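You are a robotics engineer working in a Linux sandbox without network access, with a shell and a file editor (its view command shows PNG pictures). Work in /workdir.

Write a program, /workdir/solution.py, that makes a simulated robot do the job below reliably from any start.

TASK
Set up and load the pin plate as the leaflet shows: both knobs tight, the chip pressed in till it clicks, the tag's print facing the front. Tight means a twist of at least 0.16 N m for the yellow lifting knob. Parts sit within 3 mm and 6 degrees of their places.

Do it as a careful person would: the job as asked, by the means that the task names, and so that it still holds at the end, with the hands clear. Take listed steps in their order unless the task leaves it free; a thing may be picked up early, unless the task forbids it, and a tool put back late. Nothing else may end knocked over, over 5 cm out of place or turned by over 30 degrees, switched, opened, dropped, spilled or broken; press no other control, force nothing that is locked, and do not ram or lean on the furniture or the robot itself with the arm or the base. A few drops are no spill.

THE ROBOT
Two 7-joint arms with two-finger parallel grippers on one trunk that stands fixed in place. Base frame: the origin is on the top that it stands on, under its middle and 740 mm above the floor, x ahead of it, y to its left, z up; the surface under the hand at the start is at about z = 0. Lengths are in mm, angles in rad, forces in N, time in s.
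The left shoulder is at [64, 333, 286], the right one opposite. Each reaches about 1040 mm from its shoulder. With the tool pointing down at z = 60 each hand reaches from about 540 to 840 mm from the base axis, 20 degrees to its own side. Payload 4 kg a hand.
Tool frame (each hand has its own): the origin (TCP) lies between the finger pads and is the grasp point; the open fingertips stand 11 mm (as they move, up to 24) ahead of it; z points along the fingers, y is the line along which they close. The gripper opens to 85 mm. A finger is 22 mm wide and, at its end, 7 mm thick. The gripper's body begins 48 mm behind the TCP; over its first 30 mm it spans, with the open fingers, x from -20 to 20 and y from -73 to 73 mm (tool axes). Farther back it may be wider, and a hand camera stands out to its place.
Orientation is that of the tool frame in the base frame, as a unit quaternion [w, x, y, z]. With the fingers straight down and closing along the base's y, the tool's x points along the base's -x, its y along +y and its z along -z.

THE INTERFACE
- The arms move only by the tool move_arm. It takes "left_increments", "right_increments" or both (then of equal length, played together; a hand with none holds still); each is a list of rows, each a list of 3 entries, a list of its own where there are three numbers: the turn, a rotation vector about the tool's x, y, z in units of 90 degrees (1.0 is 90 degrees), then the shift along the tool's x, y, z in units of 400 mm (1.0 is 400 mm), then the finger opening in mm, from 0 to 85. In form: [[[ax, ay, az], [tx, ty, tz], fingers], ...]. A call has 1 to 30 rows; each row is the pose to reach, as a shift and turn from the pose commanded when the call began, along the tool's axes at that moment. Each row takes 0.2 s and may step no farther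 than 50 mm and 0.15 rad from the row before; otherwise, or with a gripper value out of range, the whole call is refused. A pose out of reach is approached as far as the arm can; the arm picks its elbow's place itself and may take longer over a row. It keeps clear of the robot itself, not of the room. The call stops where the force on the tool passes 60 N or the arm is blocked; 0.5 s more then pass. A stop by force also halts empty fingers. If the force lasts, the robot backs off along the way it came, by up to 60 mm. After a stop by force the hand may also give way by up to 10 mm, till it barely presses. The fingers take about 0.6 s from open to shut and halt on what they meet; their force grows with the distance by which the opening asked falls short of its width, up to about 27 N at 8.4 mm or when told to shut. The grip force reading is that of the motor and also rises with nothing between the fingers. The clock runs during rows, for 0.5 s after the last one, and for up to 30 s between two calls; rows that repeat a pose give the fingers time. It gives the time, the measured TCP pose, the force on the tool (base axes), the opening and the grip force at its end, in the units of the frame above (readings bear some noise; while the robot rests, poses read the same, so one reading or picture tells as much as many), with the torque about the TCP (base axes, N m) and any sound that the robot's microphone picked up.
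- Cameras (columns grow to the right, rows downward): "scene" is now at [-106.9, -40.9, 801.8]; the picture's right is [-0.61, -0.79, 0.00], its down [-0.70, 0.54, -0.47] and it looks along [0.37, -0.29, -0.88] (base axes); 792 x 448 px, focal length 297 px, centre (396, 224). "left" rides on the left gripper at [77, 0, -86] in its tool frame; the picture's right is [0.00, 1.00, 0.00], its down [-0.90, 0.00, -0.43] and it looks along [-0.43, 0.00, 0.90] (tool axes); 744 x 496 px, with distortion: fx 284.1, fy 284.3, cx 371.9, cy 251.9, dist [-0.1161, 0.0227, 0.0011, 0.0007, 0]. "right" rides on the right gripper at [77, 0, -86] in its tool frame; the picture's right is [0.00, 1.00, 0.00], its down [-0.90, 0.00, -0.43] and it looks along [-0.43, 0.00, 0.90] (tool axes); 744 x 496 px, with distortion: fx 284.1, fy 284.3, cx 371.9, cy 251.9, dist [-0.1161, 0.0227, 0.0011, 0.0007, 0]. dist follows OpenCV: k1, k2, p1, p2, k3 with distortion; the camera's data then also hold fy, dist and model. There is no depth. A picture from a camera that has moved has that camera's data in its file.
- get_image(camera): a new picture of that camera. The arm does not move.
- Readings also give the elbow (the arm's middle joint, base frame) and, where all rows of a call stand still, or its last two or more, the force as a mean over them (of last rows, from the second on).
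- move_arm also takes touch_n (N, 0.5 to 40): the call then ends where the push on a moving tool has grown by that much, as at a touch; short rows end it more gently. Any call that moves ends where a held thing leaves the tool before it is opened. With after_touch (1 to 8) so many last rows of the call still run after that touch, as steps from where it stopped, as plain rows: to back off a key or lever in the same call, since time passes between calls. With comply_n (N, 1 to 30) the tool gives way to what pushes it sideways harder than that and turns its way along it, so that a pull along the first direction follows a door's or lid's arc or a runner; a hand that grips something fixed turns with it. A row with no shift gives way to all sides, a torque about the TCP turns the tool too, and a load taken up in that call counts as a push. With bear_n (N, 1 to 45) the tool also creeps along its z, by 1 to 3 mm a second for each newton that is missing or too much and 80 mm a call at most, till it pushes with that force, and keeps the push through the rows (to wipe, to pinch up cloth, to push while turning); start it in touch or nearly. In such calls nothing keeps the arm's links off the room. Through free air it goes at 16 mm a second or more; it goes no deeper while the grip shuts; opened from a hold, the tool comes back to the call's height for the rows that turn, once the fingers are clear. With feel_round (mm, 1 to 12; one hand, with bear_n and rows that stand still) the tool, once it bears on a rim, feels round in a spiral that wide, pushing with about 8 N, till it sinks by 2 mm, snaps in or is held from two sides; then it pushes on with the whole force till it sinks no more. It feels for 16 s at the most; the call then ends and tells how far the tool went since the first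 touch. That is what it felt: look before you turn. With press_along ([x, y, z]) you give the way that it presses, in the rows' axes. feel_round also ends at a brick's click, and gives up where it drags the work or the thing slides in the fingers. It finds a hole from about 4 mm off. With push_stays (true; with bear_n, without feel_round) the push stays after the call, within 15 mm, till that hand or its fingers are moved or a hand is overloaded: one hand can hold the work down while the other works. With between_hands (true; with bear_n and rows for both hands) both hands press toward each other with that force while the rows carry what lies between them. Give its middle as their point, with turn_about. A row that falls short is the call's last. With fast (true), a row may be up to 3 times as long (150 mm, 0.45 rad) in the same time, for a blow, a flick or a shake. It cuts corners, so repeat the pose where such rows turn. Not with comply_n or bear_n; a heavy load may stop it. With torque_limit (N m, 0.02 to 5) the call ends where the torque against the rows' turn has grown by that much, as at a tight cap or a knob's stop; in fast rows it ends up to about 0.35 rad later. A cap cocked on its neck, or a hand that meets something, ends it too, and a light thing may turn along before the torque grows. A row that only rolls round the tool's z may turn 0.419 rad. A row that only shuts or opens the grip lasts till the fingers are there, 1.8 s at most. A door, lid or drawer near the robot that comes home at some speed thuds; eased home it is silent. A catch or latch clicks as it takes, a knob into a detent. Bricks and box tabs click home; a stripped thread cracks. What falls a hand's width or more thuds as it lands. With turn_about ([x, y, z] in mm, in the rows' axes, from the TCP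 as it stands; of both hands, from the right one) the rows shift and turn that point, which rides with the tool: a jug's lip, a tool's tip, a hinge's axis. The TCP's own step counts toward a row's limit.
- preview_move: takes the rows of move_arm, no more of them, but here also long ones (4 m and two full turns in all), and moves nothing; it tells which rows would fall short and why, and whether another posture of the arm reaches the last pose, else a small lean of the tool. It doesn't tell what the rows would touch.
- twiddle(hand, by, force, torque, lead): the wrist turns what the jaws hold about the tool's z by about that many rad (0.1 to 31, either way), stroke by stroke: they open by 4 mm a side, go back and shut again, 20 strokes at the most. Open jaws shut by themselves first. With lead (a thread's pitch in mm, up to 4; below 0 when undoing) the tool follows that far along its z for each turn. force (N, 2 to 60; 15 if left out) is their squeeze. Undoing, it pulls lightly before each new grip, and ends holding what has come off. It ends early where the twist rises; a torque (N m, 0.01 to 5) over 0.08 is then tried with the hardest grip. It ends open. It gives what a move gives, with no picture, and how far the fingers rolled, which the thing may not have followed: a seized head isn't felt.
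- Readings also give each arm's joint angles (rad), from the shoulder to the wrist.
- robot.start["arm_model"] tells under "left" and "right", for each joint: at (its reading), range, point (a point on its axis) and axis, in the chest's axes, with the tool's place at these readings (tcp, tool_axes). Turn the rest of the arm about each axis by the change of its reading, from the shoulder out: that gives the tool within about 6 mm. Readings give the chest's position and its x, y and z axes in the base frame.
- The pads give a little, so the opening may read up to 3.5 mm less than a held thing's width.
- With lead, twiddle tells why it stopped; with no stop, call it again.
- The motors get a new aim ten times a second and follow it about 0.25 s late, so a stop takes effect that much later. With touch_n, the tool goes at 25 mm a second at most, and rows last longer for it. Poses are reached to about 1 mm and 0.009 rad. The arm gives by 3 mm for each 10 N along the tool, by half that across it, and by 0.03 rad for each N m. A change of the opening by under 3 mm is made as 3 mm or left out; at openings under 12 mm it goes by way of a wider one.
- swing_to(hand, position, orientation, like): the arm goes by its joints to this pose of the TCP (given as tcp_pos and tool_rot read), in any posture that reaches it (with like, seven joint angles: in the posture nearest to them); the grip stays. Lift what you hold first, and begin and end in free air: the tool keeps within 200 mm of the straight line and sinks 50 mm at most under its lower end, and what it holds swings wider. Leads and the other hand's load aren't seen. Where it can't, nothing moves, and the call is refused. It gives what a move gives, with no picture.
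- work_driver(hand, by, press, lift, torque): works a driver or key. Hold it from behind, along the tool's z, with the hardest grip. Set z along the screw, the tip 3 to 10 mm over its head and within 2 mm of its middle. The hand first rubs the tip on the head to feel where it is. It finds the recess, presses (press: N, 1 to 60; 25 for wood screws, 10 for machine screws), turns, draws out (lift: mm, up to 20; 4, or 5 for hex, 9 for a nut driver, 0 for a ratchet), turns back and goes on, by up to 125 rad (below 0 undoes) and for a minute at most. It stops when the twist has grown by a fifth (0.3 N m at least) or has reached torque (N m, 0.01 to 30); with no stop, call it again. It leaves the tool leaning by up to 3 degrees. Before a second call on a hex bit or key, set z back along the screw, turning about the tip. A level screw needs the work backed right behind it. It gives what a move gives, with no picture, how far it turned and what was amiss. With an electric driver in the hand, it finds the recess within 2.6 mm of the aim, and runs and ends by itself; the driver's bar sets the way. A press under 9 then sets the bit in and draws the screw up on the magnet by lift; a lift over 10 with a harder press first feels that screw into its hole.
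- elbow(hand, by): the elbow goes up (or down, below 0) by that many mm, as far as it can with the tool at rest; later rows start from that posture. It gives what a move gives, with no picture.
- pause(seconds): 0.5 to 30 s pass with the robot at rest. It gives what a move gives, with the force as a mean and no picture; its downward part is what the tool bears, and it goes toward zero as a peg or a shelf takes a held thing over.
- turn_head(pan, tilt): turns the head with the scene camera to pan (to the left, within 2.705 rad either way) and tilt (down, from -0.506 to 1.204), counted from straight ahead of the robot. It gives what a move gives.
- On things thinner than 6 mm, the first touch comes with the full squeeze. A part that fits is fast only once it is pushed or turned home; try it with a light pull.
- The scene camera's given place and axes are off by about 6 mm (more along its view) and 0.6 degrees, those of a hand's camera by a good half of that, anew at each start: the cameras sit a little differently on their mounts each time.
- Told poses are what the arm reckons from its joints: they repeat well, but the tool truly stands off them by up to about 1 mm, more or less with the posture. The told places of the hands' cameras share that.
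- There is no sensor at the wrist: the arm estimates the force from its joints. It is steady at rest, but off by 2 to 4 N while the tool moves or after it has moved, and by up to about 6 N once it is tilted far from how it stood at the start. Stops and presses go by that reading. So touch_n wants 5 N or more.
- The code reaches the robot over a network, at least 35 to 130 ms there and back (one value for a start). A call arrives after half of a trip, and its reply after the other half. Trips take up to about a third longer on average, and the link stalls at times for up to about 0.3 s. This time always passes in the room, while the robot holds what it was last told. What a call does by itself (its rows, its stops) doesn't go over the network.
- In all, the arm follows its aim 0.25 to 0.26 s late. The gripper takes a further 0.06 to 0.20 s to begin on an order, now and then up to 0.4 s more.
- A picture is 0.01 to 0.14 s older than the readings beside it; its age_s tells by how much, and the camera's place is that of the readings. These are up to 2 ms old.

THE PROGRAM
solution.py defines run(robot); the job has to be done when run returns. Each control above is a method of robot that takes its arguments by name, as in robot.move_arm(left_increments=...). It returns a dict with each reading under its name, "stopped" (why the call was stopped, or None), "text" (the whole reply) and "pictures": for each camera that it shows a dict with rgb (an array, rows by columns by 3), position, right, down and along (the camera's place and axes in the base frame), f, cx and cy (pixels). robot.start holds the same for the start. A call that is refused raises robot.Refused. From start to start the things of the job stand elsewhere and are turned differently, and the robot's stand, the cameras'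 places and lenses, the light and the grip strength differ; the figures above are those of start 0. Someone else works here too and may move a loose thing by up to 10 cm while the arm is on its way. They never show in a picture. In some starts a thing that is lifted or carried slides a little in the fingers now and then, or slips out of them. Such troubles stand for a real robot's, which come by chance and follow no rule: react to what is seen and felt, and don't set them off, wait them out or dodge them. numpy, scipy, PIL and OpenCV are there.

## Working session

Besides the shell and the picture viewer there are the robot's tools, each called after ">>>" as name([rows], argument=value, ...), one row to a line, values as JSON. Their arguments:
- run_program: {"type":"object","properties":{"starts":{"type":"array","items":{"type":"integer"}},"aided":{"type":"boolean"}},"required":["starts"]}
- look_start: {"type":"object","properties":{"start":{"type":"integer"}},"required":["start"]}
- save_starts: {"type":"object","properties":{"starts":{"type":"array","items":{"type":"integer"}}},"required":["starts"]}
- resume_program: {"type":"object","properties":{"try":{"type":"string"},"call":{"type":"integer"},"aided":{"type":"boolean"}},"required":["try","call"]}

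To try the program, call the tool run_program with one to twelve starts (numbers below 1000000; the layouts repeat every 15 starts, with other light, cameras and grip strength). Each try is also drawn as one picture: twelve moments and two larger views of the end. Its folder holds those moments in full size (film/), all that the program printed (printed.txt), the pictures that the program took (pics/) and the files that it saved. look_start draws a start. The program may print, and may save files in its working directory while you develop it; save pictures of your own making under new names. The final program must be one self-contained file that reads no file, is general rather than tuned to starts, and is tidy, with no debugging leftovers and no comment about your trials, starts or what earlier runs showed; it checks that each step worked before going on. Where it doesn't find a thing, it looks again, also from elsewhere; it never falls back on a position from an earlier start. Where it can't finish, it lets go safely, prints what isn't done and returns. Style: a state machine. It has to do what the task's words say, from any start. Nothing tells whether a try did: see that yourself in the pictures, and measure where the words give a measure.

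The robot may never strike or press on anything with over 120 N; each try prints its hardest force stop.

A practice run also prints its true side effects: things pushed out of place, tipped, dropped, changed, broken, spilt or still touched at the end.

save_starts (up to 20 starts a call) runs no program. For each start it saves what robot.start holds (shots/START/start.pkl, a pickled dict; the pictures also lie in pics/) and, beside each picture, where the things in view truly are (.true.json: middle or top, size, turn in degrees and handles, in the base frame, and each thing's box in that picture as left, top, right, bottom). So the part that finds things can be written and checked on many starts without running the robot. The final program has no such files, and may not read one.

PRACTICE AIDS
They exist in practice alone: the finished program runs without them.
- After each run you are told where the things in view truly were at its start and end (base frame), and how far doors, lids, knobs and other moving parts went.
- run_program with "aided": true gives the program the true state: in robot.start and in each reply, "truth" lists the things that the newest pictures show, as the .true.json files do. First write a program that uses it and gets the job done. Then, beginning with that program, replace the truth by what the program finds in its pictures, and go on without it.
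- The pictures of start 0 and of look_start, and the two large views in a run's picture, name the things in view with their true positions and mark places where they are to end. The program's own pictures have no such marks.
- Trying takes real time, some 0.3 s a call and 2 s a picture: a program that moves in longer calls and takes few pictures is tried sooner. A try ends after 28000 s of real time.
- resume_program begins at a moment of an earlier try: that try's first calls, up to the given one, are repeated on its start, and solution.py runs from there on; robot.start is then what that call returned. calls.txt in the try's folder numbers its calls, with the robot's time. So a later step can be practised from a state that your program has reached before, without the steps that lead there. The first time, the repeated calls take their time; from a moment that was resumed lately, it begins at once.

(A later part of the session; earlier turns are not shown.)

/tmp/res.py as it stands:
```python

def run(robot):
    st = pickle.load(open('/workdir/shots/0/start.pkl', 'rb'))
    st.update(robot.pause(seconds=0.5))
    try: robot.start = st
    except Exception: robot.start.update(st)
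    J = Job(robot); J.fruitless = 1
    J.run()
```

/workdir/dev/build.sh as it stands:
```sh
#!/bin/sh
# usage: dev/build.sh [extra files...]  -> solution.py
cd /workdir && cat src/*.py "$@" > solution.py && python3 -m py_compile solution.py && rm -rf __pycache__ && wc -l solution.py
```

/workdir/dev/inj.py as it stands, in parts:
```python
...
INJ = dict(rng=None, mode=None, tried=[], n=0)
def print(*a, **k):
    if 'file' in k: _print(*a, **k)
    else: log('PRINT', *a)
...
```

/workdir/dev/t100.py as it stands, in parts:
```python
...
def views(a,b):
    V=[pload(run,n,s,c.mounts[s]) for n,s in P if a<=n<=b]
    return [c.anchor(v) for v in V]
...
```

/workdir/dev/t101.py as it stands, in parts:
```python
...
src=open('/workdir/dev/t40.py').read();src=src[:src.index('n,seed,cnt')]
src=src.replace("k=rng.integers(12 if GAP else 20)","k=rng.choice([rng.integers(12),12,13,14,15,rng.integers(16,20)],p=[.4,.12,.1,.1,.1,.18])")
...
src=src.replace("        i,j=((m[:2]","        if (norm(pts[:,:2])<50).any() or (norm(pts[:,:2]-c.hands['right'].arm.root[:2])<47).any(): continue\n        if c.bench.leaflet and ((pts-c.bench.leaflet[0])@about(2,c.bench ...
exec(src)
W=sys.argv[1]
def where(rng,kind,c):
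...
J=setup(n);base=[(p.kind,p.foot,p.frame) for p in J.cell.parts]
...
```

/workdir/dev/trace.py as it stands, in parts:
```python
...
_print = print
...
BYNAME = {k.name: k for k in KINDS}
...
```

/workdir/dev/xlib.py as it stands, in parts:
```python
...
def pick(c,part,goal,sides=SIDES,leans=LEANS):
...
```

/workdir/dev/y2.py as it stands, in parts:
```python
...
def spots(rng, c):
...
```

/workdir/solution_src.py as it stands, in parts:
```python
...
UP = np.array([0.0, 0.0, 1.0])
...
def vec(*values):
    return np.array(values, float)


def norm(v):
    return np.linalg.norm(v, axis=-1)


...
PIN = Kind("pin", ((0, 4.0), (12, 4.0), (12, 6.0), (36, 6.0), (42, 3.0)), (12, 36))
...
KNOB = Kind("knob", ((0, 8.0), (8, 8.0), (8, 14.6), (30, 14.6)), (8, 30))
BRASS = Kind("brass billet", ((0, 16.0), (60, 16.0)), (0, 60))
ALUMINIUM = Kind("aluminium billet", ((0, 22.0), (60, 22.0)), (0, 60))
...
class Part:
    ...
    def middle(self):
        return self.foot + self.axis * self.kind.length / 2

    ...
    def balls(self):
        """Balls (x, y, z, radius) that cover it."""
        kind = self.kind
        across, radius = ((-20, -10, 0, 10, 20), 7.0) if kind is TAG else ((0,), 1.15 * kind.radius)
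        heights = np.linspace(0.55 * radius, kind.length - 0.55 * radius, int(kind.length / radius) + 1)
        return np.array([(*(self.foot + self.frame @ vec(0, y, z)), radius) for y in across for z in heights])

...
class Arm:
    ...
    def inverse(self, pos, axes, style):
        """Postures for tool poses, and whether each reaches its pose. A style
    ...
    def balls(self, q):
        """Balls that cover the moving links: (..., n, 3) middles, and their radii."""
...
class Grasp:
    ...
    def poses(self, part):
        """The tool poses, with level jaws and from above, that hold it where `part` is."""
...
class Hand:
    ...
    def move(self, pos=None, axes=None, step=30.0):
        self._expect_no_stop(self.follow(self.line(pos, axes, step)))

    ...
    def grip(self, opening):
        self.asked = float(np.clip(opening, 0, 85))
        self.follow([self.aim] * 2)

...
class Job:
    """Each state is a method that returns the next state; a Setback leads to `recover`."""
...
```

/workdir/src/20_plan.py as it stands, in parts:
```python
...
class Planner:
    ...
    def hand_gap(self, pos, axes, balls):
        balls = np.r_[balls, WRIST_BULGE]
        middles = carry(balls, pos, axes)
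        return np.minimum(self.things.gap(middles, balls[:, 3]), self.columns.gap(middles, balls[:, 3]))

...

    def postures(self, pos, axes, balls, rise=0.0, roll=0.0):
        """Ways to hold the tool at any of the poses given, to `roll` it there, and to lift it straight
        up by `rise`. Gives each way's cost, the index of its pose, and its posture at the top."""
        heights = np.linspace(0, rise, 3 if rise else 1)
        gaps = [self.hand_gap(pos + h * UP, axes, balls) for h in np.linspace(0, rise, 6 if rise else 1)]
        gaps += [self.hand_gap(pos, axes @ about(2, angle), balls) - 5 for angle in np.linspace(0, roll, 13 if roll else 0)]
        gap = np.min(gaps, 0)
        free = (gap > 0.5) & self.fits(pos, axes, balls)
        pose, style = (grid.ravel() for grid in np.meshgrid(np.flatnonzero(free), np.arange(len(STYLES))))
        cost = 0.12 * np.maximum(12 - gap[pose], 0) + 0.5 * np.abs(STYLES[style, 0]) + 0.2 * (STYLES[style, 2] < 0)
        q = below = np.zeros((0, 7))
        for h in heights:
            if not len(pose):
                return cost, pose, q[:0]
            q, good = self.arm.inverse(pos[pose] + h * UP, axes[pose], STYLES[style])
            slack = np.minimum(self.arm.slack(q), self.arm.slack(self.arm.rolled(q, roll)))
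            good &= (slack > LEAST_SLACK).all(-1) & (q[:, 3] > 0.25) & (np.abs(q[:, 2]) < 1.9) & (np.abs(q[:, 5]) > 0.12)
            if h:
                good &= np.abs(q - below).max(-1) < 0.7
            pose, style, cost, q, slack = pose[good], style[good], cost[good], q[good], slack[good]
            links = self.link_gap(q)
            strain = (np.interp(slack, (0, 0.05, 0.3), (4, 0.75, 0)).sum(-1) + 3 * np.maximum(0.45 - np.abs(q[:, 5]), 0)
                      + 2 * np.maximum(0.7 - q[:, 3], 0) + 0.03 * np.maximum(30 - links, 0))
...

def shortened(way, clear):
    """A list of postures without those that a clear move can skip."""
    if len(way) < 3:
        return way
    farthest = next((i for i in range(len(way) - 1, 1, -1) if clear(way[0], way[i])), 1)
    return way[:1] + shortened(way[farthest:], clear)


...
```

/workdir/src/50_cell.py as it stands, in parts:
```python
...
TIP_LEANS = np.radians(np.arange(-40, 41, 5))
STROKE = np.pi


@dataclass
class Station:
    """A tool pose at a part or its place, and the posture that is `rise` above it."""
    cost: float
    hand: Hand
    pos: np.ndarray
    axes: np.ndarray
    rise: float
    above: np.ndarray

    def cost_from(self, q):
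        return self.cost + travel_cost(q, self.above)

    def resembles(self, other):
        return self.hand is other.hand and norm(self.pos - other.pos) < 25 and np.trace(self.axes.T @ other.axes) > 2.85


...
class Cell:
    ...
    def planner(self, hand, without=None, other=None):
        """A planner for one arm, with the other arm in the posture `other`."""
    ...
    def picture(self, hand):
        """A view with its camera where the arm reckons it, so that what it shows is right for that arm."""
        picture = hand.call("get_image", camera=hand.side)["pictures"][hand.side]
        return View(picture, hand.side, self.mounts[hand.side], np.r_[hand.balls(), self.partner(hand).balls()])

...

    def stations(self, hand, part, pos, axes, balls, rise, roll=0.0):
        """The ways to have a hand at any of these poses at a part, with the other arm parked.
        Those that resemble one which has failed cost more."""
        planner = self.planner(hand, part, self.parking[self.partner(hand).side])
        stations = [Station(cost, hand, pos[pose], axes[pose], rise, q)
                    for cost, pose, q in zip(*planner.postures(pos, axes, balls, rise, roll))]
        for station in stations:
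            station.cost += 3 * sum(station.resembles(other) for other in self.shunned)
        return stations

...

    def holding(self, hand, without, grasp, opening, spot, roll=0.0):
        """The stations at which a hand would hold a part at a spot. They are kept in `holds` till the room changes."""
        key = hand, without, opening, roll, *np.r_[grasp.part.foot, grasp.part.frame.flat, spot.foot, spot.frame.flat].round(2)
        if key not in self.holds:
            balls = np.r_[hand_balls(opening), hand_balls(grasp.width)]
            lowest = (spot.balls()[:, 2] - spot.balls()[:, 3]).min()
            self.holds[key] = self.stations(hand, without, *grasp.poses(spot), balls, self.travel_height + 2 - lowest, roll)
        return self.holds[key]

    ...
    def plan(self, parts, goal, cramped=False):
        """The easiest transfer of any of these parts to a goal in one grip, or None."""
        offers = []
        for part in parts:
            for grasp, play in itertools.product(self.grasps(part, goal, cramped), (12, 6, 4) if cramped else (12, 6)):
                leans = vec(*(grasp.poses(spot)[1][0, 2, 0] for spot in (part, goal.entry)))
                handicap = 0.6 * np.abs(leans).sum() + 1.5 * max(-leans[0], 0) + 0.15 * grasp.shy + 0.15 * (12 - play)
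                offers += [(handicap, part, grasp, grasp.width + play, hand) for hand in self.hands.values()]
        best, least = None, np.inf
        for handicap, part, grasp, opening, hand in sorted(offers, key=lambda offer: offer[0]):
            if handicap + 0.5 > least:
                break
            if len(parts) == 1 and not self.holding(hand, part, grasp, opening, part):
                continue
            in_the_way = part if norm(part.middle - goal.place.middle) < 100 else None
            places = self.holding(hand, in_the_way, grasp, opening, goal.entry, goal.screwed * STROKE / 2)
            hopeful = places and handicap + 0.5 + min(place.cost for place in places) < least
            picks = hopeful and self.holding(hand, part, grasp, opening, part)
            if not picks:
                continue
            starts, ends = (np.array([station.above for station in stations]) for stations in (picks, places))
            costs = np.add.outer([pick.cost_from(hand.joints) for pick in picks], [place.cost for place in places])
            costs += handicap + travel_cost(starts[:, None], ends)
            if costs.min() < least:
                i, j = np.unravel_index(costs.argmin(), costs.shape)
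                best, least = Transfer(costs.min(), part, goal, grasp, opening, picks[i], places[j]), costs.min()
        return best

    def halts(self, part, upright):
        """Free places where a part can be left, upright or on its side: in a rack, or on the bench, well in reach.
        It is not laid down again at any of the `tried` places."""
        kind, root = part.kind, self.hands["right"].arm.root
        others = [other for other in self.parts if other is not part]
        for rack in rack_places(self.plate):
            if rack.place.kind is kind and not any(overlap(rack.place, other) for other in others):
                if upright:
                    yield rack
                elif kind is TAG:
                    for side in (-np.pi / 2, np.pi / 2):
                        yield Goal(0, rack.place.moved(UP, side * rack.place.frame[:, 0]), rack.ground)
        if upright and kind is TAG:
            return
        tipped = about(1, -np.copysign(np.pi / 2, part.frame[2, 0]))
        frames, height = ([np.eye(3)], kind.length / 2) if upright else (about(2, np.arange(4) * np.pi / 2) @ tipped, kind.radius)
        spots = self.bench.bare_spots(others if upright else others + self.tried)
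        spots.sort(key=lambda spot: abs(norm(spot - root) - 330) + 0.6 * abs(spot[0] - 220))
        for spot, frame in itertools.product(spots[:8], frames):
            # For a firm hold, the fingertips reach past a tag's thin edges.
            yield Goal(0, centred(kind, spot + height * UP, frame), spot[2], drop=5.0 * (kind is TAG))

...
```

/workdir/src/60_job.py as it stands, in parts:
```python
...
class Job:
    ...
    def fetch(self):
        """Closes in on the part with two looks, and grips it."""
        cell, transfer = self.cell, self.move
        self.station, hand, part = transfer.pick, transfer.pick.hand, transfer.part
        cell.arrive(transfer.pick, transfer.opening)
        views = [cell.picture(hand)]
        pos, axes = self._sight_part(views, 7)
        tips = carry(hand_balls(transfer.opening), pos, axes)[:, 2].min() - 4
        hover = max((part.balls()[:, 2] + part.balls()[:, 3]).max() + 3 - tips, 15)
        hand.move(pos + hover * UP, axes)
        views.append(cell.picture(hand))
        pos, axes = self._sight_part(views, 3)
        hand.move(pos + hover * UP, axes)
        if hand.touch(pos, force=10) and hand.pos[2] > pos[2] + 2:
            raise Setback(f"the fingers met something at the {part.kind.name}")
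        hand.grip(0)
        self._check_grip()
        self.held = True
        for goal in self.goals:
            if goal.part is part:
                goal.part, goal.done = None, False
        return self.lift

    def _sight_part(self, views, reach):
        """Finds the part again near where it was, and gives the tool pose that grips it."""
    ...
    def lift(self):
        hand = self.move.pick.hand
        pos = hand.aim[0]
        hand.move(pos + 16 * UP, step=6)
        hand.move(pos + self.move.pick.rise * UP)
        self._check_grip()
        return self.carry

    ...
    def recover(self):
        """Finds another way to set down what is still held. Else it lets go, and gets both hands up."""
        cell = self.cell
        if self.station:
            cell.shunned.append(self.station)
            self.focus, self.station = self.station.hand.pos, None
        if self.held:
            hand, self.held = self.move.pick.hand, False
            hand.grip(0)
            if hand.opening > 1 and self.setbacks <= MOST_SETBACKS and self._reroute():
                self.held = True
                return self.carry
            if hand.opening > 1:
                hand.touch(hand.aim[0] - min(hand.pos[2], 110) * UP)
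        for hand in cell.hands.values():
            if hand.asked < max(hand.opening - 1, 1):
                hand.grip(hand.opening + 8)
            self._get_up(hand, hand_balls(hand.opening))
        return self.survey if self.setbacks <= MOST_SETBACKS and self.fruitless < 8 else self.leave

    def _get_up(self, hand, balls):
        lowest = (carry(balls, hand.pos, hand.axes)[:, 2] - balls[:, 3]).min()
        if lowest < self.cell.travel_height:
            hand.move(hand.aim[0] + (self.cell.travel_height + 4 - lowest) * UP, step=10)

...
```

```bash
cd /workdir && python3 - <<'E'
import re
def sub(f,a,b):
    s=open(f).read();assert s.count(a)==1,(f,a,s.count(a));open(f,'w').write(s.replace(a,b))
P='src/20_plan.py';C='src/50_cell.py';J='src/60_job.py'
sub(P,'''    def postures(self, pos, axes, balls, rise=0.0, roll=0.0):
        """Ways to hold the tool at any of the poses given, to `roll` it there, and to lift it straight
        up by `rise`. Gives each way's cost, the index of its pose, and its posture at the top."""
        heights = np.linspace(0, rise, 3 if rise else 1)
        gaps = [self.hand_gap(pos + h * UP, axes, balls) for h in np.linspace(0, rise, 6 if rise else 1)]
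''','''    def postures(self, pos, axes, balls, rise=0.0, roll=0.0, slant=0.0):
        """Ways to hold the tool at any of the poses given, to `roll` it there, and to lift it by `rise`: along its fingers
        up to the height `slant`, then straight up. Gives each way's cost, the index of its pose, and its posture at the top."""
        def raised(height):
            return pos + along_fingers(axes, min(height, slant)) + max(height - slant, 0) * UP

        heights = np.linspace(0, rise, 3 if rise else 1)
        gaps = [self.hand_gap(raised(h), axes, balls) for h in np.linspace(0, rise, 6 if rise else 1)]
''')
sub(P,'self.arm.inverse(pos[pose] + h * UP, axes[pose]','self.arm.inverse(raised(h)[pose], axes[pose]')
sub(P,'''def shortened(way, clear):''','''def along_fingers(axes, height):
    """The shift that draws a tool back along its fingers till it has risen by `height`."""
    return height * axes[..., 2] / axes[..., 2:, 2]


def shortened(way, clear):''')
sub(C,'''    """A tool pose at a part or its place, and the posture that is `rise` above it."""
    cost: float
    hand: Hand
    pos: np.ndarray
    axes: np.ndarray
    rise: float
    above: np.ndarray
''','''    """A tool pose at a part or its place, and the posture that is `rise` higher.
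    The lowest `slant` of the way between them runs along the fingers."""
    cost: float
    hand: Hand
    pos: np.ndarray
    axes: np.ndarray
    rise: float
    above: np.ndarray
    slant: float
''')
sub(C,'''STROKE = np.pi
''','''STROKE = np.pi
# A bracket overhangs the bench around the mast's foot: to a part this near, the hand may have to go in at a slant.
UNDER_MAST, SLANT = 130.0, 50.0
''')
sub(C,'def stations(self, hand, part, pos, axes, balls, rise, roll=0.0):','def stations(self, hand, part, pos, axes, balls, rise, roll=0.0, slant=0.0):')
sub(C,'''Station(cost, hand, pos[pose], axes[pose], rise, q)
                    for cost, pose, q in zip(*planner.postures(pos, axes, balls, rise, roll))]''','''Station(cost, hand, pos[pose], axes[pose], rise, q, slant)
                    for cost, pose, q in zip(*planner.postures(pos, axes, balls, rise, roll, slant))]''')
sub(C,'def holding(self, hand, without, grasp, opening, spot, roll=0.0):','def holding(self, hand, without, grasp, opening, spot, roll=0.0, slant=0.0):')
sub(C,'''        key = hand, without, opening, roll, *np.r_[grasp.part.foot, grasp.part.frame.flat, spot.foot, spot.frame.flat].round(2)
''','''        numbers = np.r_[opening, roll, slant, grasp.part.foot, grasp.part.frame.flat, spot.foot, spot.frame.flat]
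        key = hand, without, *numbers.round(2)
''')
sub(C,'''            lowest = (spot.balls()[:, 2] - spot.balls()[:, 3]).min()
            self.holds[key] = self.stations(hand, without, *grasp.poses(spot), balls, self.travel_height + 2 - lowest, roll)
''','''            rise = self.travel_height + 2 - (spot.balls()[:, 2] - spot.balls()[:, 3]).min()
            self.holds[key] = self.stations(hand, without, *grasp.poses(spot), balls, rise, roll, slant)
''')
sub(C,'''            if len(parts) == 1 and not self.holding(hand, part, grasp, opening, part):
''','''            slant = SLANT * (cramped and norm(part.middle[:2]) < UNDER_MAST)
            if len(parts) == 1 and not self.holding(hand, part, grasp, opening, part, slant=slant):
''')
sub(C,'picks = hopeful and self.holding(hand, part, grasp, opening, part)','picks = hopeful and self.holding(hand, part, grasp, opening, part, slant=slant)')
sub(C,'''        """Free places where a part can be left, upright or on its side: in a rack, or on the bench, well in reach.
        It is not laid down again at any of the `tried` places."""''','''        """Free places where a part can be left, upright or on its side: in a rack, or on the bench, well in reach,
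        near by and away from the mast. It is not laid down again at any of the `tried` places."""''')
sub(C,'''        spots.sort(key=lambda spot: abs(norm(spot - root) - 330) + 0.6 * abs(spot[0] - 220))
''','''        spots.sort(key=lambda spot: abs(norm(spot - root) - 330) + 0.6 * abs(spot[0] - 220)
                   + 0.25 * norm(spot - part.middle) + max(220 - norm(spot), 0))
''')
sub(J,'''        hand.move(pos + hover * UP, axes)
        views.append(cell.picture(hand))
        pos, axes = self._sight_part(views, 3)
        hand.move(pos + hover * UP, axes)
''','''        hover = along_fingers(axes, transfer.pick.slant) if transfer.pick.slant else hover * UP
        hand.move(pos + hover, axes)
        views.append(cell.picture(hand))
        pos, axes = self._sight_part(views, 3)
        hand.move(pos + hover, axes)
''')
sub(J,'''        hand = self.move.pick.hand
        pos = hand.aim[0]
        hand.move(pos + 16 * UP, step=6)
        hand.move(pos + self.move.pick.rise * UP)
''','''        pick = self.move.pick
        hand, (pos, axes) = pick.hand, pick.hand.aim
        start = along_fingers(axes, pick.slant) if pick.slant else 16 * UP
        hand.move(pos + start, step=6)
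        hand.move(pos + vec(*start[:2], pick.rise))
''')
sub(J,'''        if self.station:
            cell.shunned.append(self.station)
            self.focus, self.station = self.station.hand.pos, None
''','''        if self.station:
            station, self.station = self.station, None
            cell.shunned.append(station)
            self.focus = station.hand.pos
            self._back_out(station)
''')
sub(J,'''    def _get_up(self, hand, balls):
''','''    def _back_out(self, station):
        """Draws a hand that has gone in at a slant out again the same way."""
        hand = station.hand
        height = station.pos[2] + station.slant - hand.pos[2]
        if station.slant and height > 5:
            if not self.held:
                hand.grip(self.move.opening)
            hand.move(hand.aim[0] + along_fingers(station.axes, height), step=10)

    def _get_up(self, hand, balls):
''')
E
python3 - <<'E'
s=open('/workdir/dev/t101.py').read()
s=s.replace("exec(src)\n","src=src.replace(\"    t0=time.process_time();seq=[]\",\"    allg=J.goals;J.goals=[x for x in allg if x.done or x is g];_l=J.loose;J.loose=lambda:[x for x in _l() if x is p or x.kind is not p.kind];t0=time.process_time();seq=[]\").replace(\"    print(desc,seq\",\"    J.goals=allg;del J.loose\\n    print(desc,seq\").replace(\"+' %.1f'%t.cost\",\"+' %.1f'%t.cost+' slant'*bool(t.pick.slant)\")\nexec(src)\n")
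open('/workdir/dev/t101.py','w').write(s)
E
export OPENBLAS_NUM_THREADS=1; (timeout 550 python3 dev/t101.py mast 7 0 30 > /tmp/m1.txt 2>&1 &  timeout 550 python3 dev/t101.py mast 3 100 30 > /tmp/c1.txt 2>&1; wait); cut -c1-170 /tmp/m1.txt /tmp/c1.txt
```

```text
0 10 pin      [ 85. -42.] loc[-114.  348.] z6 h1 ax0 ['up 3.5 slant'] 12s
1 18 aluminiu [ 65. -31.] loc[-135.  359.] z30 h0 ax1 ['up 3.0 slant'] 36s
2 10 pin      [ 19. -73.] loc[-181.  317.] z6 h60 ax0 ['side 4.0', 'goal 3.8'] 8s
3  9 pin      [ -6. -58.] loc[-206.  333.] z6 h-165 ax0 ['SETBACK no pin is in sight and in reach'] 32s
4 12 knob     [65. 43.] loc[-135.  434.] z15 h-169 ax-1 ['side 3.9 slant', 'up 4.2'] 17s
5 15 knob     [-50. -97.] loc[-249.  293.] z15 h0 ax1 ['goal 5.0'] 3s
6  5 pin      [ 10. -85.] loc[-189.  306.] z6 h161 ax0 ['side 5.4', 'goal 3.9'] 17s
7 18 aluminiu [77. 28.] loc[-123.  418.] z22 h-68 ax0 ['side 2.3 slant', 'goal 4.4'] 54s
8 17 aluminiu [70. 17.] loc[-130.  407.] z30 h0 ax1 ['up 2.8 slant'] 34s
9  5 pin      [ 28. -50.] loc[-172.  341.] z6 h43 ax0 ['SETBACK no pin is in sight and in reach'] 38s
10  9 pin      [ 65. -72.] loc[-135.  318.] z6 h136 ax0 ['side 3.8', 'goal 3.5'] 10s
11 12 knob     [55. 61.] loc[-145.  451.] z15 h0 ax1 ['up 3.4'] 8s
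12 17 aluminiu [83. 65.] loc[-117.  455.] z22 h37 ax0 ['goal 2.9'] 1s
13 19 brass bi [83. 72.] loc[-117.  462.] z16 h146 ax0 ['side 3.7 slant', 'goal 4.6'] 56s
14  1 pin      [ 54. -46.] loc[-146.  344.] z6 h25 ax0 ['up 5.4 slant'] 19s
15 15 knob     [ 80. -72.] loc[-120.  318.] z15 h-22 ax-1 ['side 3.1', 'up 4.2'] 15s
16 12 knob     [ -3. -86.] loc[-203.  304.] z15 h-83 ax0 ['side 2.7', 'up 3.4'] 11s
17  8 pin      [-25. -76.] loc[-225.  314.] z6 h91 ax0 ['side 3.9', 'goal 2.5'] 9s
18 14 chip     [ 49. -39.] loc[-151.  351.] z10 h-65 ax-1 ['side 5.0 slant', 'goal 3.9'] 10s
19 17 aluminiu [  40. -102.] loc[-160.  288.] z30 h0 ax1 ['goal 3.0'] 6s
20 12 knob     [74.  2.] loc[-126.  392.] z15 h0 ax1 ['up 2.1 slant'] 12s
21 13 tag      [ 72. -42.] loc[-128.  348.] z2 h115 ax0 ['side 2.8', 'up 3.4'] 5s
22  9 pin      [-31. -62.] loc[-231.  328.] z6 h-160 ax0 ['goal 6.9'] 3s
23 14 chip     [72.  7.] loc[-128.  397.] z10 h140 ax-1 ['side 3.3 slant', 'goal 3.9'] 13s
24 12 knob     [80. 36.] loc[-120.  426.] z15 h18 ax-1 ['side 5.2', 'up 3.9'] 16s
25  6 pin      [-14. -57.] loc[-214.  334.] z6 h-172 ax0 ['SETBACK no pin is in sight and in reach'] 39s
26 10 pin      [ 44. -66.] loc[-155.  324.] z6 h-161 ax0 ['side 4.5 slant', 'goal 3.5'] 18s
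100 13 tag      [92. 22.] loc[-107.  413.] z1 h63 ax0 ['side 4.7', 'up 4.4'] 5s
101  3 pin      [ -6. -69.] loc[-205.  322.] z6 h12 ax0 ['side 7.0 slant', 'goal 3.6'] 37s
102 13 tag      [  7. -84.] loc[-192.  307.] z1 h93 ax0 ['drag [-31. -18.   0.]', 'side 4.4 slant', 'up 3.1'] 37s
103  6 pin      [65.  3.] loc[-135.  394.] z6 h-63 ax0 ['SETBACK no pin is in sight and in reach'] 40s
104 14 chip     [ 92. -13.] loc[-108.  378.] z12 h36 ax0 ['up 3.7 slant'] 16s
105 18 aluminiu [ 73. -18.] loc[-126.  373.] z30 h0 ax1 ['up 2.8 slant'] 31s
106  6 pin      [ 22. -52.] loc[-177.  339.] z6 h28 ax0 ['SETBACK no pin is in sight and in reach'] 36s
107 12 knob     [ -9. -94.] loc[-208.  297.] z14 h-91 ax0 ['side 2.6', 'up 3.9'] 10s
108 14 chip     [ 56. -56.] loc[-143.  335.] z10 h0 ax1 ['goal 6.3'] 2s
109 18 aluminiu [105. -52.] loc[-95. 339.] z30 h0 ax1 ['goal 2.1'] 3s
110 12 knob     [-23. -70.] loc[-222.  321.] z15 h0 ax1 ['up 3.6'] 9s
111  5 pin      [ 74. -38.] loc[-125.  353.] z6 h95 ax0 ['side 4.7 slant', 'goal 3.2'] 32s
112 16 brass bi [ 33. -83.] loc[-167.  308.] z16 h150 ax0 ['side 6.8', 'up 4.8'] 56s
113  3 pin      [-37. -70.] loc[-236.  321.] z6 h66 ax0 ['side 5.8', 'up 5.5'] 49s
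114  1 pin      [ 63. -66.] loc[-136.  325.] z6 h108 ax0 ['side 3.5', 'goal 3.2'] 19s
115 13 tag      [ 14. -88.] loc[-185.  303.] z1 h108 ax0 ['side 5.1 slant', 'up 4.3'] 14s
116 16 brass bi [ 73. -62.] loc[-127.  328.] z16 h-168 ax0 ['side 4.2 slant', 'goal 4.7'] 61s
117  1 pin      [ -3. -70.] loc[-203.  321.] z6 h126 ax0 ['side 5.9 slant', 'goal 3.8'] 27s
118 19 brass bi [ 70. -72.] loc[-129.  319.] z16 h142 ax0 ['side 3.4', 'goal 2.9'] 27s
119 15 knob     [ 99. -43.] loc[-101.  348.] z14 h-7 ax0 ['up 4.5'] 8s
```

```bash
cd /workdir && dev/build.sh dev/trace.py /tmp/res.py; export OPENBLAS_NUM_THREADS=1; (nohup python3 dev/t90.py 0 1 2 3 4 5 6 7 8 9 10 11 12 13 14 > /tmp/t90.txt 2>&1 &)
```

```text
2273 solution.py
```

>>> resume_program(try="047_start142", call=556)

```text
start 142: the program ran to its end; ended at 1805 s after 364 calls; force stops 0; side effects: none; picture: runs/048_start142/film.png
truly, at the start (base frame, mm): nest pin middle [286.0, -668.0, 25.0], turned 90.0 degrees; nest pin middle [286.0, -632.0, 25.0], turned 90.0 degrees; nest pin middle [250.0, -668.0, 25.0], turned 90.0 degrees; nest pin middle [297.0, -197.0, 6.0], turned 177.0 degrees; nest pin middle [286.0, -112.0, 25.0], turned 90.0 degrees; nest pin middle [250.0, -148.0, 25.0], turned 90.0 degrees; nest pin middle [250.0, -632.0, 25.0], turned 90.0 degrees; nest pin middle [214.0, -668.0, 25.0], turned 90.0 degrees; nest pin middle [214.0, -632.0, 25.0], turned 90.0 degrees; nest pin middle [250.0, -112.0, 25.0], turned 90.0 degrees; nest pin middle [214.0, -148.0, 25.0], turned 90.0 degrees; nest pin middle [214.0, -112.0, 25.0], turned 90.0 degrees; brass billet middle [338.0, -772.0, 30.0], turned -149.0 degrees; aluminium billet middle [83.0, -237.0,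 30.0], turned 19.0 degrees; aluminium billet middle [146.0, -812.0, 30.0], turned 19.0 degrees; brass billet middle [344.0, -230.0, 30.0], turned 98.0 degrees
truly, at the end (base frame, mm): nest pin middle [258.0, -422.0, 29.0], turned 105.0 degrees; nest pin middle [275.0, -338.0, 29.0], turned 166.0 degrees; nest pin middle [257.0, -461.0, 29.0], turned 75.0 degrees; nest pin middle [132.0, -338.0, 29.0], turned 45.0 degrees; nest pin middle [165.0, -318.0, 29.0], turned 120.0 degrees; nest pin middle [232.0, -313.0, 29.0], turned 99.0 degrees; nest pin middle [224.0, -442.0, 29.0], turned 105.0 degrees; nest pin middle [183.0, -442.0, 29.0], turned 60.0 degrees; nest pin middle [139.0, -467.0, 29.0], turned 89.0 degrees; nest pin middle [231.0, -363.0, 29.0], turned 135.0 degrees; nest pin middle [165.0, -358.0, 29.0], turned 75.0 degrees; nest pin middle [140.0, -417.0, 29.0], turned -75.0 degrees; brass billet middle [246.0, -442.0, 50.0], turned -176.0 degrees; aluminium billet middle [247.0, -339.0, 50.0], turned 20.0 degrees; aluminium billet middle [154.0, -441.0, 50.0], turned -11.0 degrees; brass billet middle [154.0, -339.0, 50.0], turned 98.0 degrees
A knob is tight: it holds against 0.46 N m.
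carry: the right arm did not arrive: stopped (right hand): the held thing left the tool; the commanded pose is now the measured one
A knob is tight: it holds against 0.51 N m.
The pin plate is set up and loaded.
```

```bash
cd /workdir && grep -E "^(FETCH|PRINT|DROP|PRESS|TIGHTEN)|sighted" runs/048_start142/log.txt | cut -c1-200; grep -A22 -m1 "^FETCH knob" runs/048_start142/log.txt | cut -c1-170; cat /tmp/t90.txt
```

```text
TIGHTEN
PRINT A knob is tight: it holds against 0.46 N m.
PRESS
FETCH knob [ 64.  -44.8  14.3]L->[236.   18.   14.7] RELAY right c5.3 open41 pick(l56 h-164) place(l-34 h135) foot[ 8. -0. 34.]
  sighted [ 64.92 -45.61  14.33] moved [ 0.89 -0.77  0.  ] score 0.42 []
  sighted [ 64.81 -45.65  14.33] moved [-0.11 -0.04  0.  ] score 0.46 []
PRINT carry: the right arm did not arrive: stopped (right hand): the held thing left the tool; the commanded pose is now the measured one
FETCH knob [233.7 116.7  14.3]L->[226.   -6.   14.7] RELAY right c3.8 open41 pick(l45 h3) place(l-45 h-15) foot[12. -0. 28.]
  sighted [233.56 116.36  14.33] moved [-0.16 -0.32  0.  ] score 0.44 []
  sighted [233.21 117.17  14.33] moved [-0.35  0.81  0.  ] score 0.49 []
FETCH knob [229.3  -6.6  14.7]->[ 201.2 -520.2   34.7] right c3.0 open41 pick(l0 h60) place(l0 h-30) foot[ 0. -0. 27.]
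  sighted [228.42  -5.95  14.73] moved [-0.92  0.69  0.  ] score 0.48 []
  sighted [228.33  -5.93  14.73] moved [-0.09  0.01  0.  ] score 0.46 []
TIGHTEN
PRINT A knob is tight: it holds against 0.51 N m.
FETCH brass billet [ 345.  -230.6   29.7]->[ 155.1 -338.2   49.7] left c2.8 open44 pick(l-22 h30) place(l-22 h30) foot[20. -0. 55.]
  sighted [ 346.44 -230.78   29.73] moved [ 1.45 -0.18  0.  ] score 0.53 []
  sighted [ 346.46 -230.74   29.73] moved [0.01 0.04 0.  ] score 0.52 []
FETCH aluminium billet [ 147.6 -811.7   29.7]->[ 155.2 -442.2   49.7] right c3.2 open56 pick(l45 h-150) place(l45 h-180) foot[-35.  -0.  45.]
  sighted [ 147.64 -812.25   29.73] moved [ 0.07 -0.52  0.  ] score 0.57 []
  sighted [ 147.75 -812.21   29.73] moved [0.11 0.03 0.  ] score 0.54 []
FETCH aluminium billet [  84.4 -236.9   29.7]->[ 247.1 -338.2   49.7] right c3.1 open56 pick(l56 h-120) place(l56 h-120) foot[-40.  -0.  38.]
  sighted [  84.55 -236.54   29.73] moved [0.17 0.32 0.  ] score 0.62 []
  sighted [  84.59 -236.4    29.73] moved [0.04 0.13 0.  ] score 0.70 []
FETCH brass billet [ 339.2 -771.1   29.7]->[ 247.2 -442.2   49.7] right c2.9 open44 pick(l34 h-150) place(l34 h-180) foot[-29.  -0.  51.]
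  sighted [ 339.98 -771.95   29.73] moved [ 0.74 -0.88  0.  ] score 0.56 []
  sighted [ 339.91 -772.19   29.73] moved [-0.07 -0.24  0.  ] score 0.61 []
PRINT The pin plate is set up and loaded.
FETCH knob [ 64.  -44.8  14.3]L->[236.   18.   14.7] RELAY right c5.3 open41 pick(l56 h-164) place(l-34 h135) foot[ 8. -0. 34.]
    49 t1154 swing l   pos [493.9  85.7 233.7] F [-1.5 -0.7 -2.2] T [ 0.31 -0.41  0.07] op 0.0 gf 28.2 q [ 0.02  0.66 -0.66  1.33  0.17  1.31  0.13]  
    50 t1162 swing l   pos [405.5 413.1 333.6] F [-2.8 -0.2  0.4] T [ 0.36 -0.5  -0.02] op 0.0 gf 28.9 q [-1.24  0.41 -1.42  1.63  0.4   1.46  2.76]  
    51 t1164 move_ r 2  pos [ 133.3 -693.7  333.9] F [-0.2 -0.9 -1. ] T [ 0.22 -0.05 -0.29] op 41.3 gf 0.0 q   
    52 t1168 swing r   pos [ 418.6 -538.1  225.7] F [-1.6 -1.9 -0.9] T [ 0.41 -0.32 -0.21] op 41.3 gf 0.1 q [-0.23  0.49  0.43  1.54 -0.15  1.36  0.79]  
    53 t1171 swing r   pos [ 469.8 -186.8  125.6] F [ 0.2 -2.6 -0.4] T [ 0.36 -0.02 -0.31] op 41.3 gf 0.0 q [ 0.05  0.78 -0.2   1.43 -0.12  1.32  1.72]  
    54 t1174 swing r   pos [337.5  32.9 110.2] F [-0.3 -3.  -0.6] T [ 0.6  -0.01 -0.54] op 41.3 gf 0.2 q [ 0.28  0.98 -0.61  1.38 -0.07  1.28  2.22]  
    55 t1175 swing r   pos [152.6 -19.7 109. ] F [-0.4 -4.1 -1.3] T [ 0.52 -0.1  -0.43] op 41.3 gf 0.1 q [ 0.45  1.06 -0.69  1.61 -0.05  1.38  2.37]  
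    56 t1175 picture 11 right truth []
  sighted [ 64.92 -45.61  14.33] moved [ 0.89 -0.77  0.  ] score 0.42 []
    57 t1176 move_ r 2  pos [152.3 -16.   76.5] F [-0.8 -5.  -0.1] T [ 0.25 -0.23 -0.61] op 41.3 gf 0.0 q   
    58 t1176 picture 12 right truth []
  sighted [ 64.81 -45.65  14.33] moved [-0.11 -0.04  0.  ] score 0.46 []
    59 t1177 move_ r 1  pos [152.4 -16.   76.9] F [-0.7 -4.9  0. ] T [ 0.24 -0.24 -0.61] op 41.3 gf 0.1 q   
    60 t1183 move_ r 23 {'touch_n': 10} pos [ 81.3 -40.4  26.2] F [-0.2 -3.  -1.1] T [ 0.38 -0.12 -0.28] op 41.3 gf 0.0 q [ 0.53  1.2  -0.66  1.78  0.    1.09  2.38]  
    61 t1184 move_ r 2  pos [ 81.4 -40.4  27.2] F [-0.6 -3.2 -2.6] T [ 0.27  0.14 -0.32] op 29.6 gf 36.4 q   
LIFT
    62 t1188 move_ r 15  pos [153.  -15.9  76.8] F [-0.2 -4.1 -1.3] T [ 0.24 -0.03 -0.6 ] op 29.6 gf 36.4 q   
    63 t1189 move_ r 2  pos [152.7 -16.6 109.1] F [-1.8 -4.9 -0.9] T [ 0.44 -0.03 -0.38] op 29.6 gf 36.9 q   
CARRY
    64 t1191 swing r   pos [173.9 -44.5 127.9] F [ 0.5 -4.8 -0.9] T [ 0.5  -0.1  -0.65] op 0.0 gf 19.7 q [ 0.52  0.94 -0.58  1.6  -0.03  1.47  2.13] stopped (right hand):
PRINT carry: the right arm did not arrive: stopped (right hand): the held thing left the tool; the commanded pose is now the measured one
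RECOVER
0 p5 p2 p3 p2 p2 p2 p1 p1 p3 p1 p2 p2 k2 t2 c1 k2 b3 a3 a3 b3 | elbow -34 path -34 87s
1 p3 p2 p3 p2 p2 p2 p2 p2 p3 p2 p2 p2 c2 t1 k1 k~3 k2 b3 a2 a3 b4 | elbow 65 path -8 122s
2 p4 p2 p2 p3 p2 p2 p2 p1 p2 p2 p2 p2 k3 t2 c2 k2 b3 a2 a2 b2 | elbow -25 path -31 82s
3 p5 p2 p3 p2 p2 p2 p2 p1 p2 p1 p3 p3 k3 t2 c2 k3 b3 a3 a3 b3 | elbow -41 path -41 91s
4 p5 p3 p3 p2 p2 p2 p2 p1 p2 p1 p3 p2 k2 t2 c2 k~2 k2 b3 a2 a3 b3 | elbow -8 path -8 97s
5 p4 p2 p3 p2 p2 p2 p2 p1 p2 p1 p2 p2 k2 t2 c2 k5 b3 a2 a3 b3 | elbow -116 path -116 84s
6 p5 p2 p2 p2 p3 p2 p2 p1 p2 p2 p2 p2 k2 t2 c2 k~2 k2 b3 a2 a3 b2 | elbow -17 path -30 94s
7 p~2 p5 p1 p3 p2 p3 p2 p1 p1 p2 p2 p2 p1 k2 t2 c1 k~3 k3 b3 a3 a3 b3 | elbow -14 path -30 126s
8 p3 p1 p3 p2 p2 p2 p2 p2 p3 p2 p2 p2 c2 t1 k1 k~3 k3 b3 a2 a3 b3 | elbow 21 path -8 148s
```

```bash
cd /workdir && cat > dev/inj4.py <<'E'


# ======== development only: one nest and one knob, with drops on any leg
FIRST, DROPS, CHANCE = (PIN, KNOB, BRASS, ALUMINIUM), 6, 0.5
CHANCES = {PIN: 0.4, KNOB: 0.5, BRASS: 0.65, ALUMINIUM: 0.65}
MOST = {PIN: 2, KNOB: 2, BRASS: 2, ALUMINIUM: 2}
_lift3 = Job.lift
DONE = {}
def lift(self):
    global CHANCE
    k = self.move.part.kind
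    CHANCE = CHANCES.get(k, 0) * (DONE.get(k, 0) < MOST.get(k, 0))
    try: return _lift3(self)
    finally: pass
Job.lift = lift
_slip3 = let_slip
def let_slip(hand, vel=np.zeros(3)):
    k = BYNAME[INJ['what'][0]]; DONE[k] = DONE.get(k, 0) + 1
    _slip3(hand, vel)
def run(robot):
    INJ['rng'] = rng = np.random.default_rng(int(np.asarray(robot.start['pictures']['scene']['rgb'], np.int64).sum()))
    J = Job(robot); _goals = leaflet_goals; n, k = rng.integers(4), rng.integers(2); mine = []
    def goals(plate):
        G = _goals(plate)
        for g in G[3 * n:3 * n + 3]: g.step = 0.4
        G[16 + n].step = 0.5; G[14 + k].step = 0.45
        mine.extend(g for g in G if g.step < 1)
        return G
    globals()['leaflet_goals'] = goals
    _choose = Job.choose
    def choose(self):
        return _choose(self) if self.checked_step < 1 else self.leave
    Job.choose = choose
    J.run()
    _print('drops', INJ['n'], 'setbacks', J.setbacks, 'done', ''.join(str(int(g.done)) for g in mine))
E
dev/build.sh dev/trace.py dev/inj.py dev/inj3.py dev/inj4.py; cat /tmp/t90.txt | tail -6
```

```text
2422 solution.py
3 p5 p2 p3 p2 p2 p2 p2 p1 p2 p1 p3 p3 k3 t2 c2 k3 b3 a3 a3 b3 | elbow -41 path -41 91s
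4 p5 p3 p3 p2 p2 p2 p2 p1 p2 p1 p3 p2 k2 t2 c2 k~2 k2 b3 a2 a3 b3 | elbow -8 path -8 97s
5 p4 p2 p3 p2 p2 p2 p2 p1 p2 p1 p2 p2 k2 t2 c2 k5 b3 a2 a3 b3 | elbow -116 path -116 84s
6 p5 p2 p2 p2 p3 p2 p2 p1 p2 p2 p2 p2 k2 t2 c2 k~2 k2 b3 a2 a3 b2 | elbow -17 path -30 94s
7 p~2 p5 p1 p3 p2 p3 p2 p1 p1 p2 p2 p2 p1 k2 t2 c1 k~3 k3 b3 a3 a3 b3 | elbow -14 path -30 126s
8 p3 p1 p3 p2 p2 p2 p2 p2 p3 p2 p2 p2 c2 t1 k1 k~3 k3 b3 a2 a3 b3 | elbow 21 path -8 148s
```

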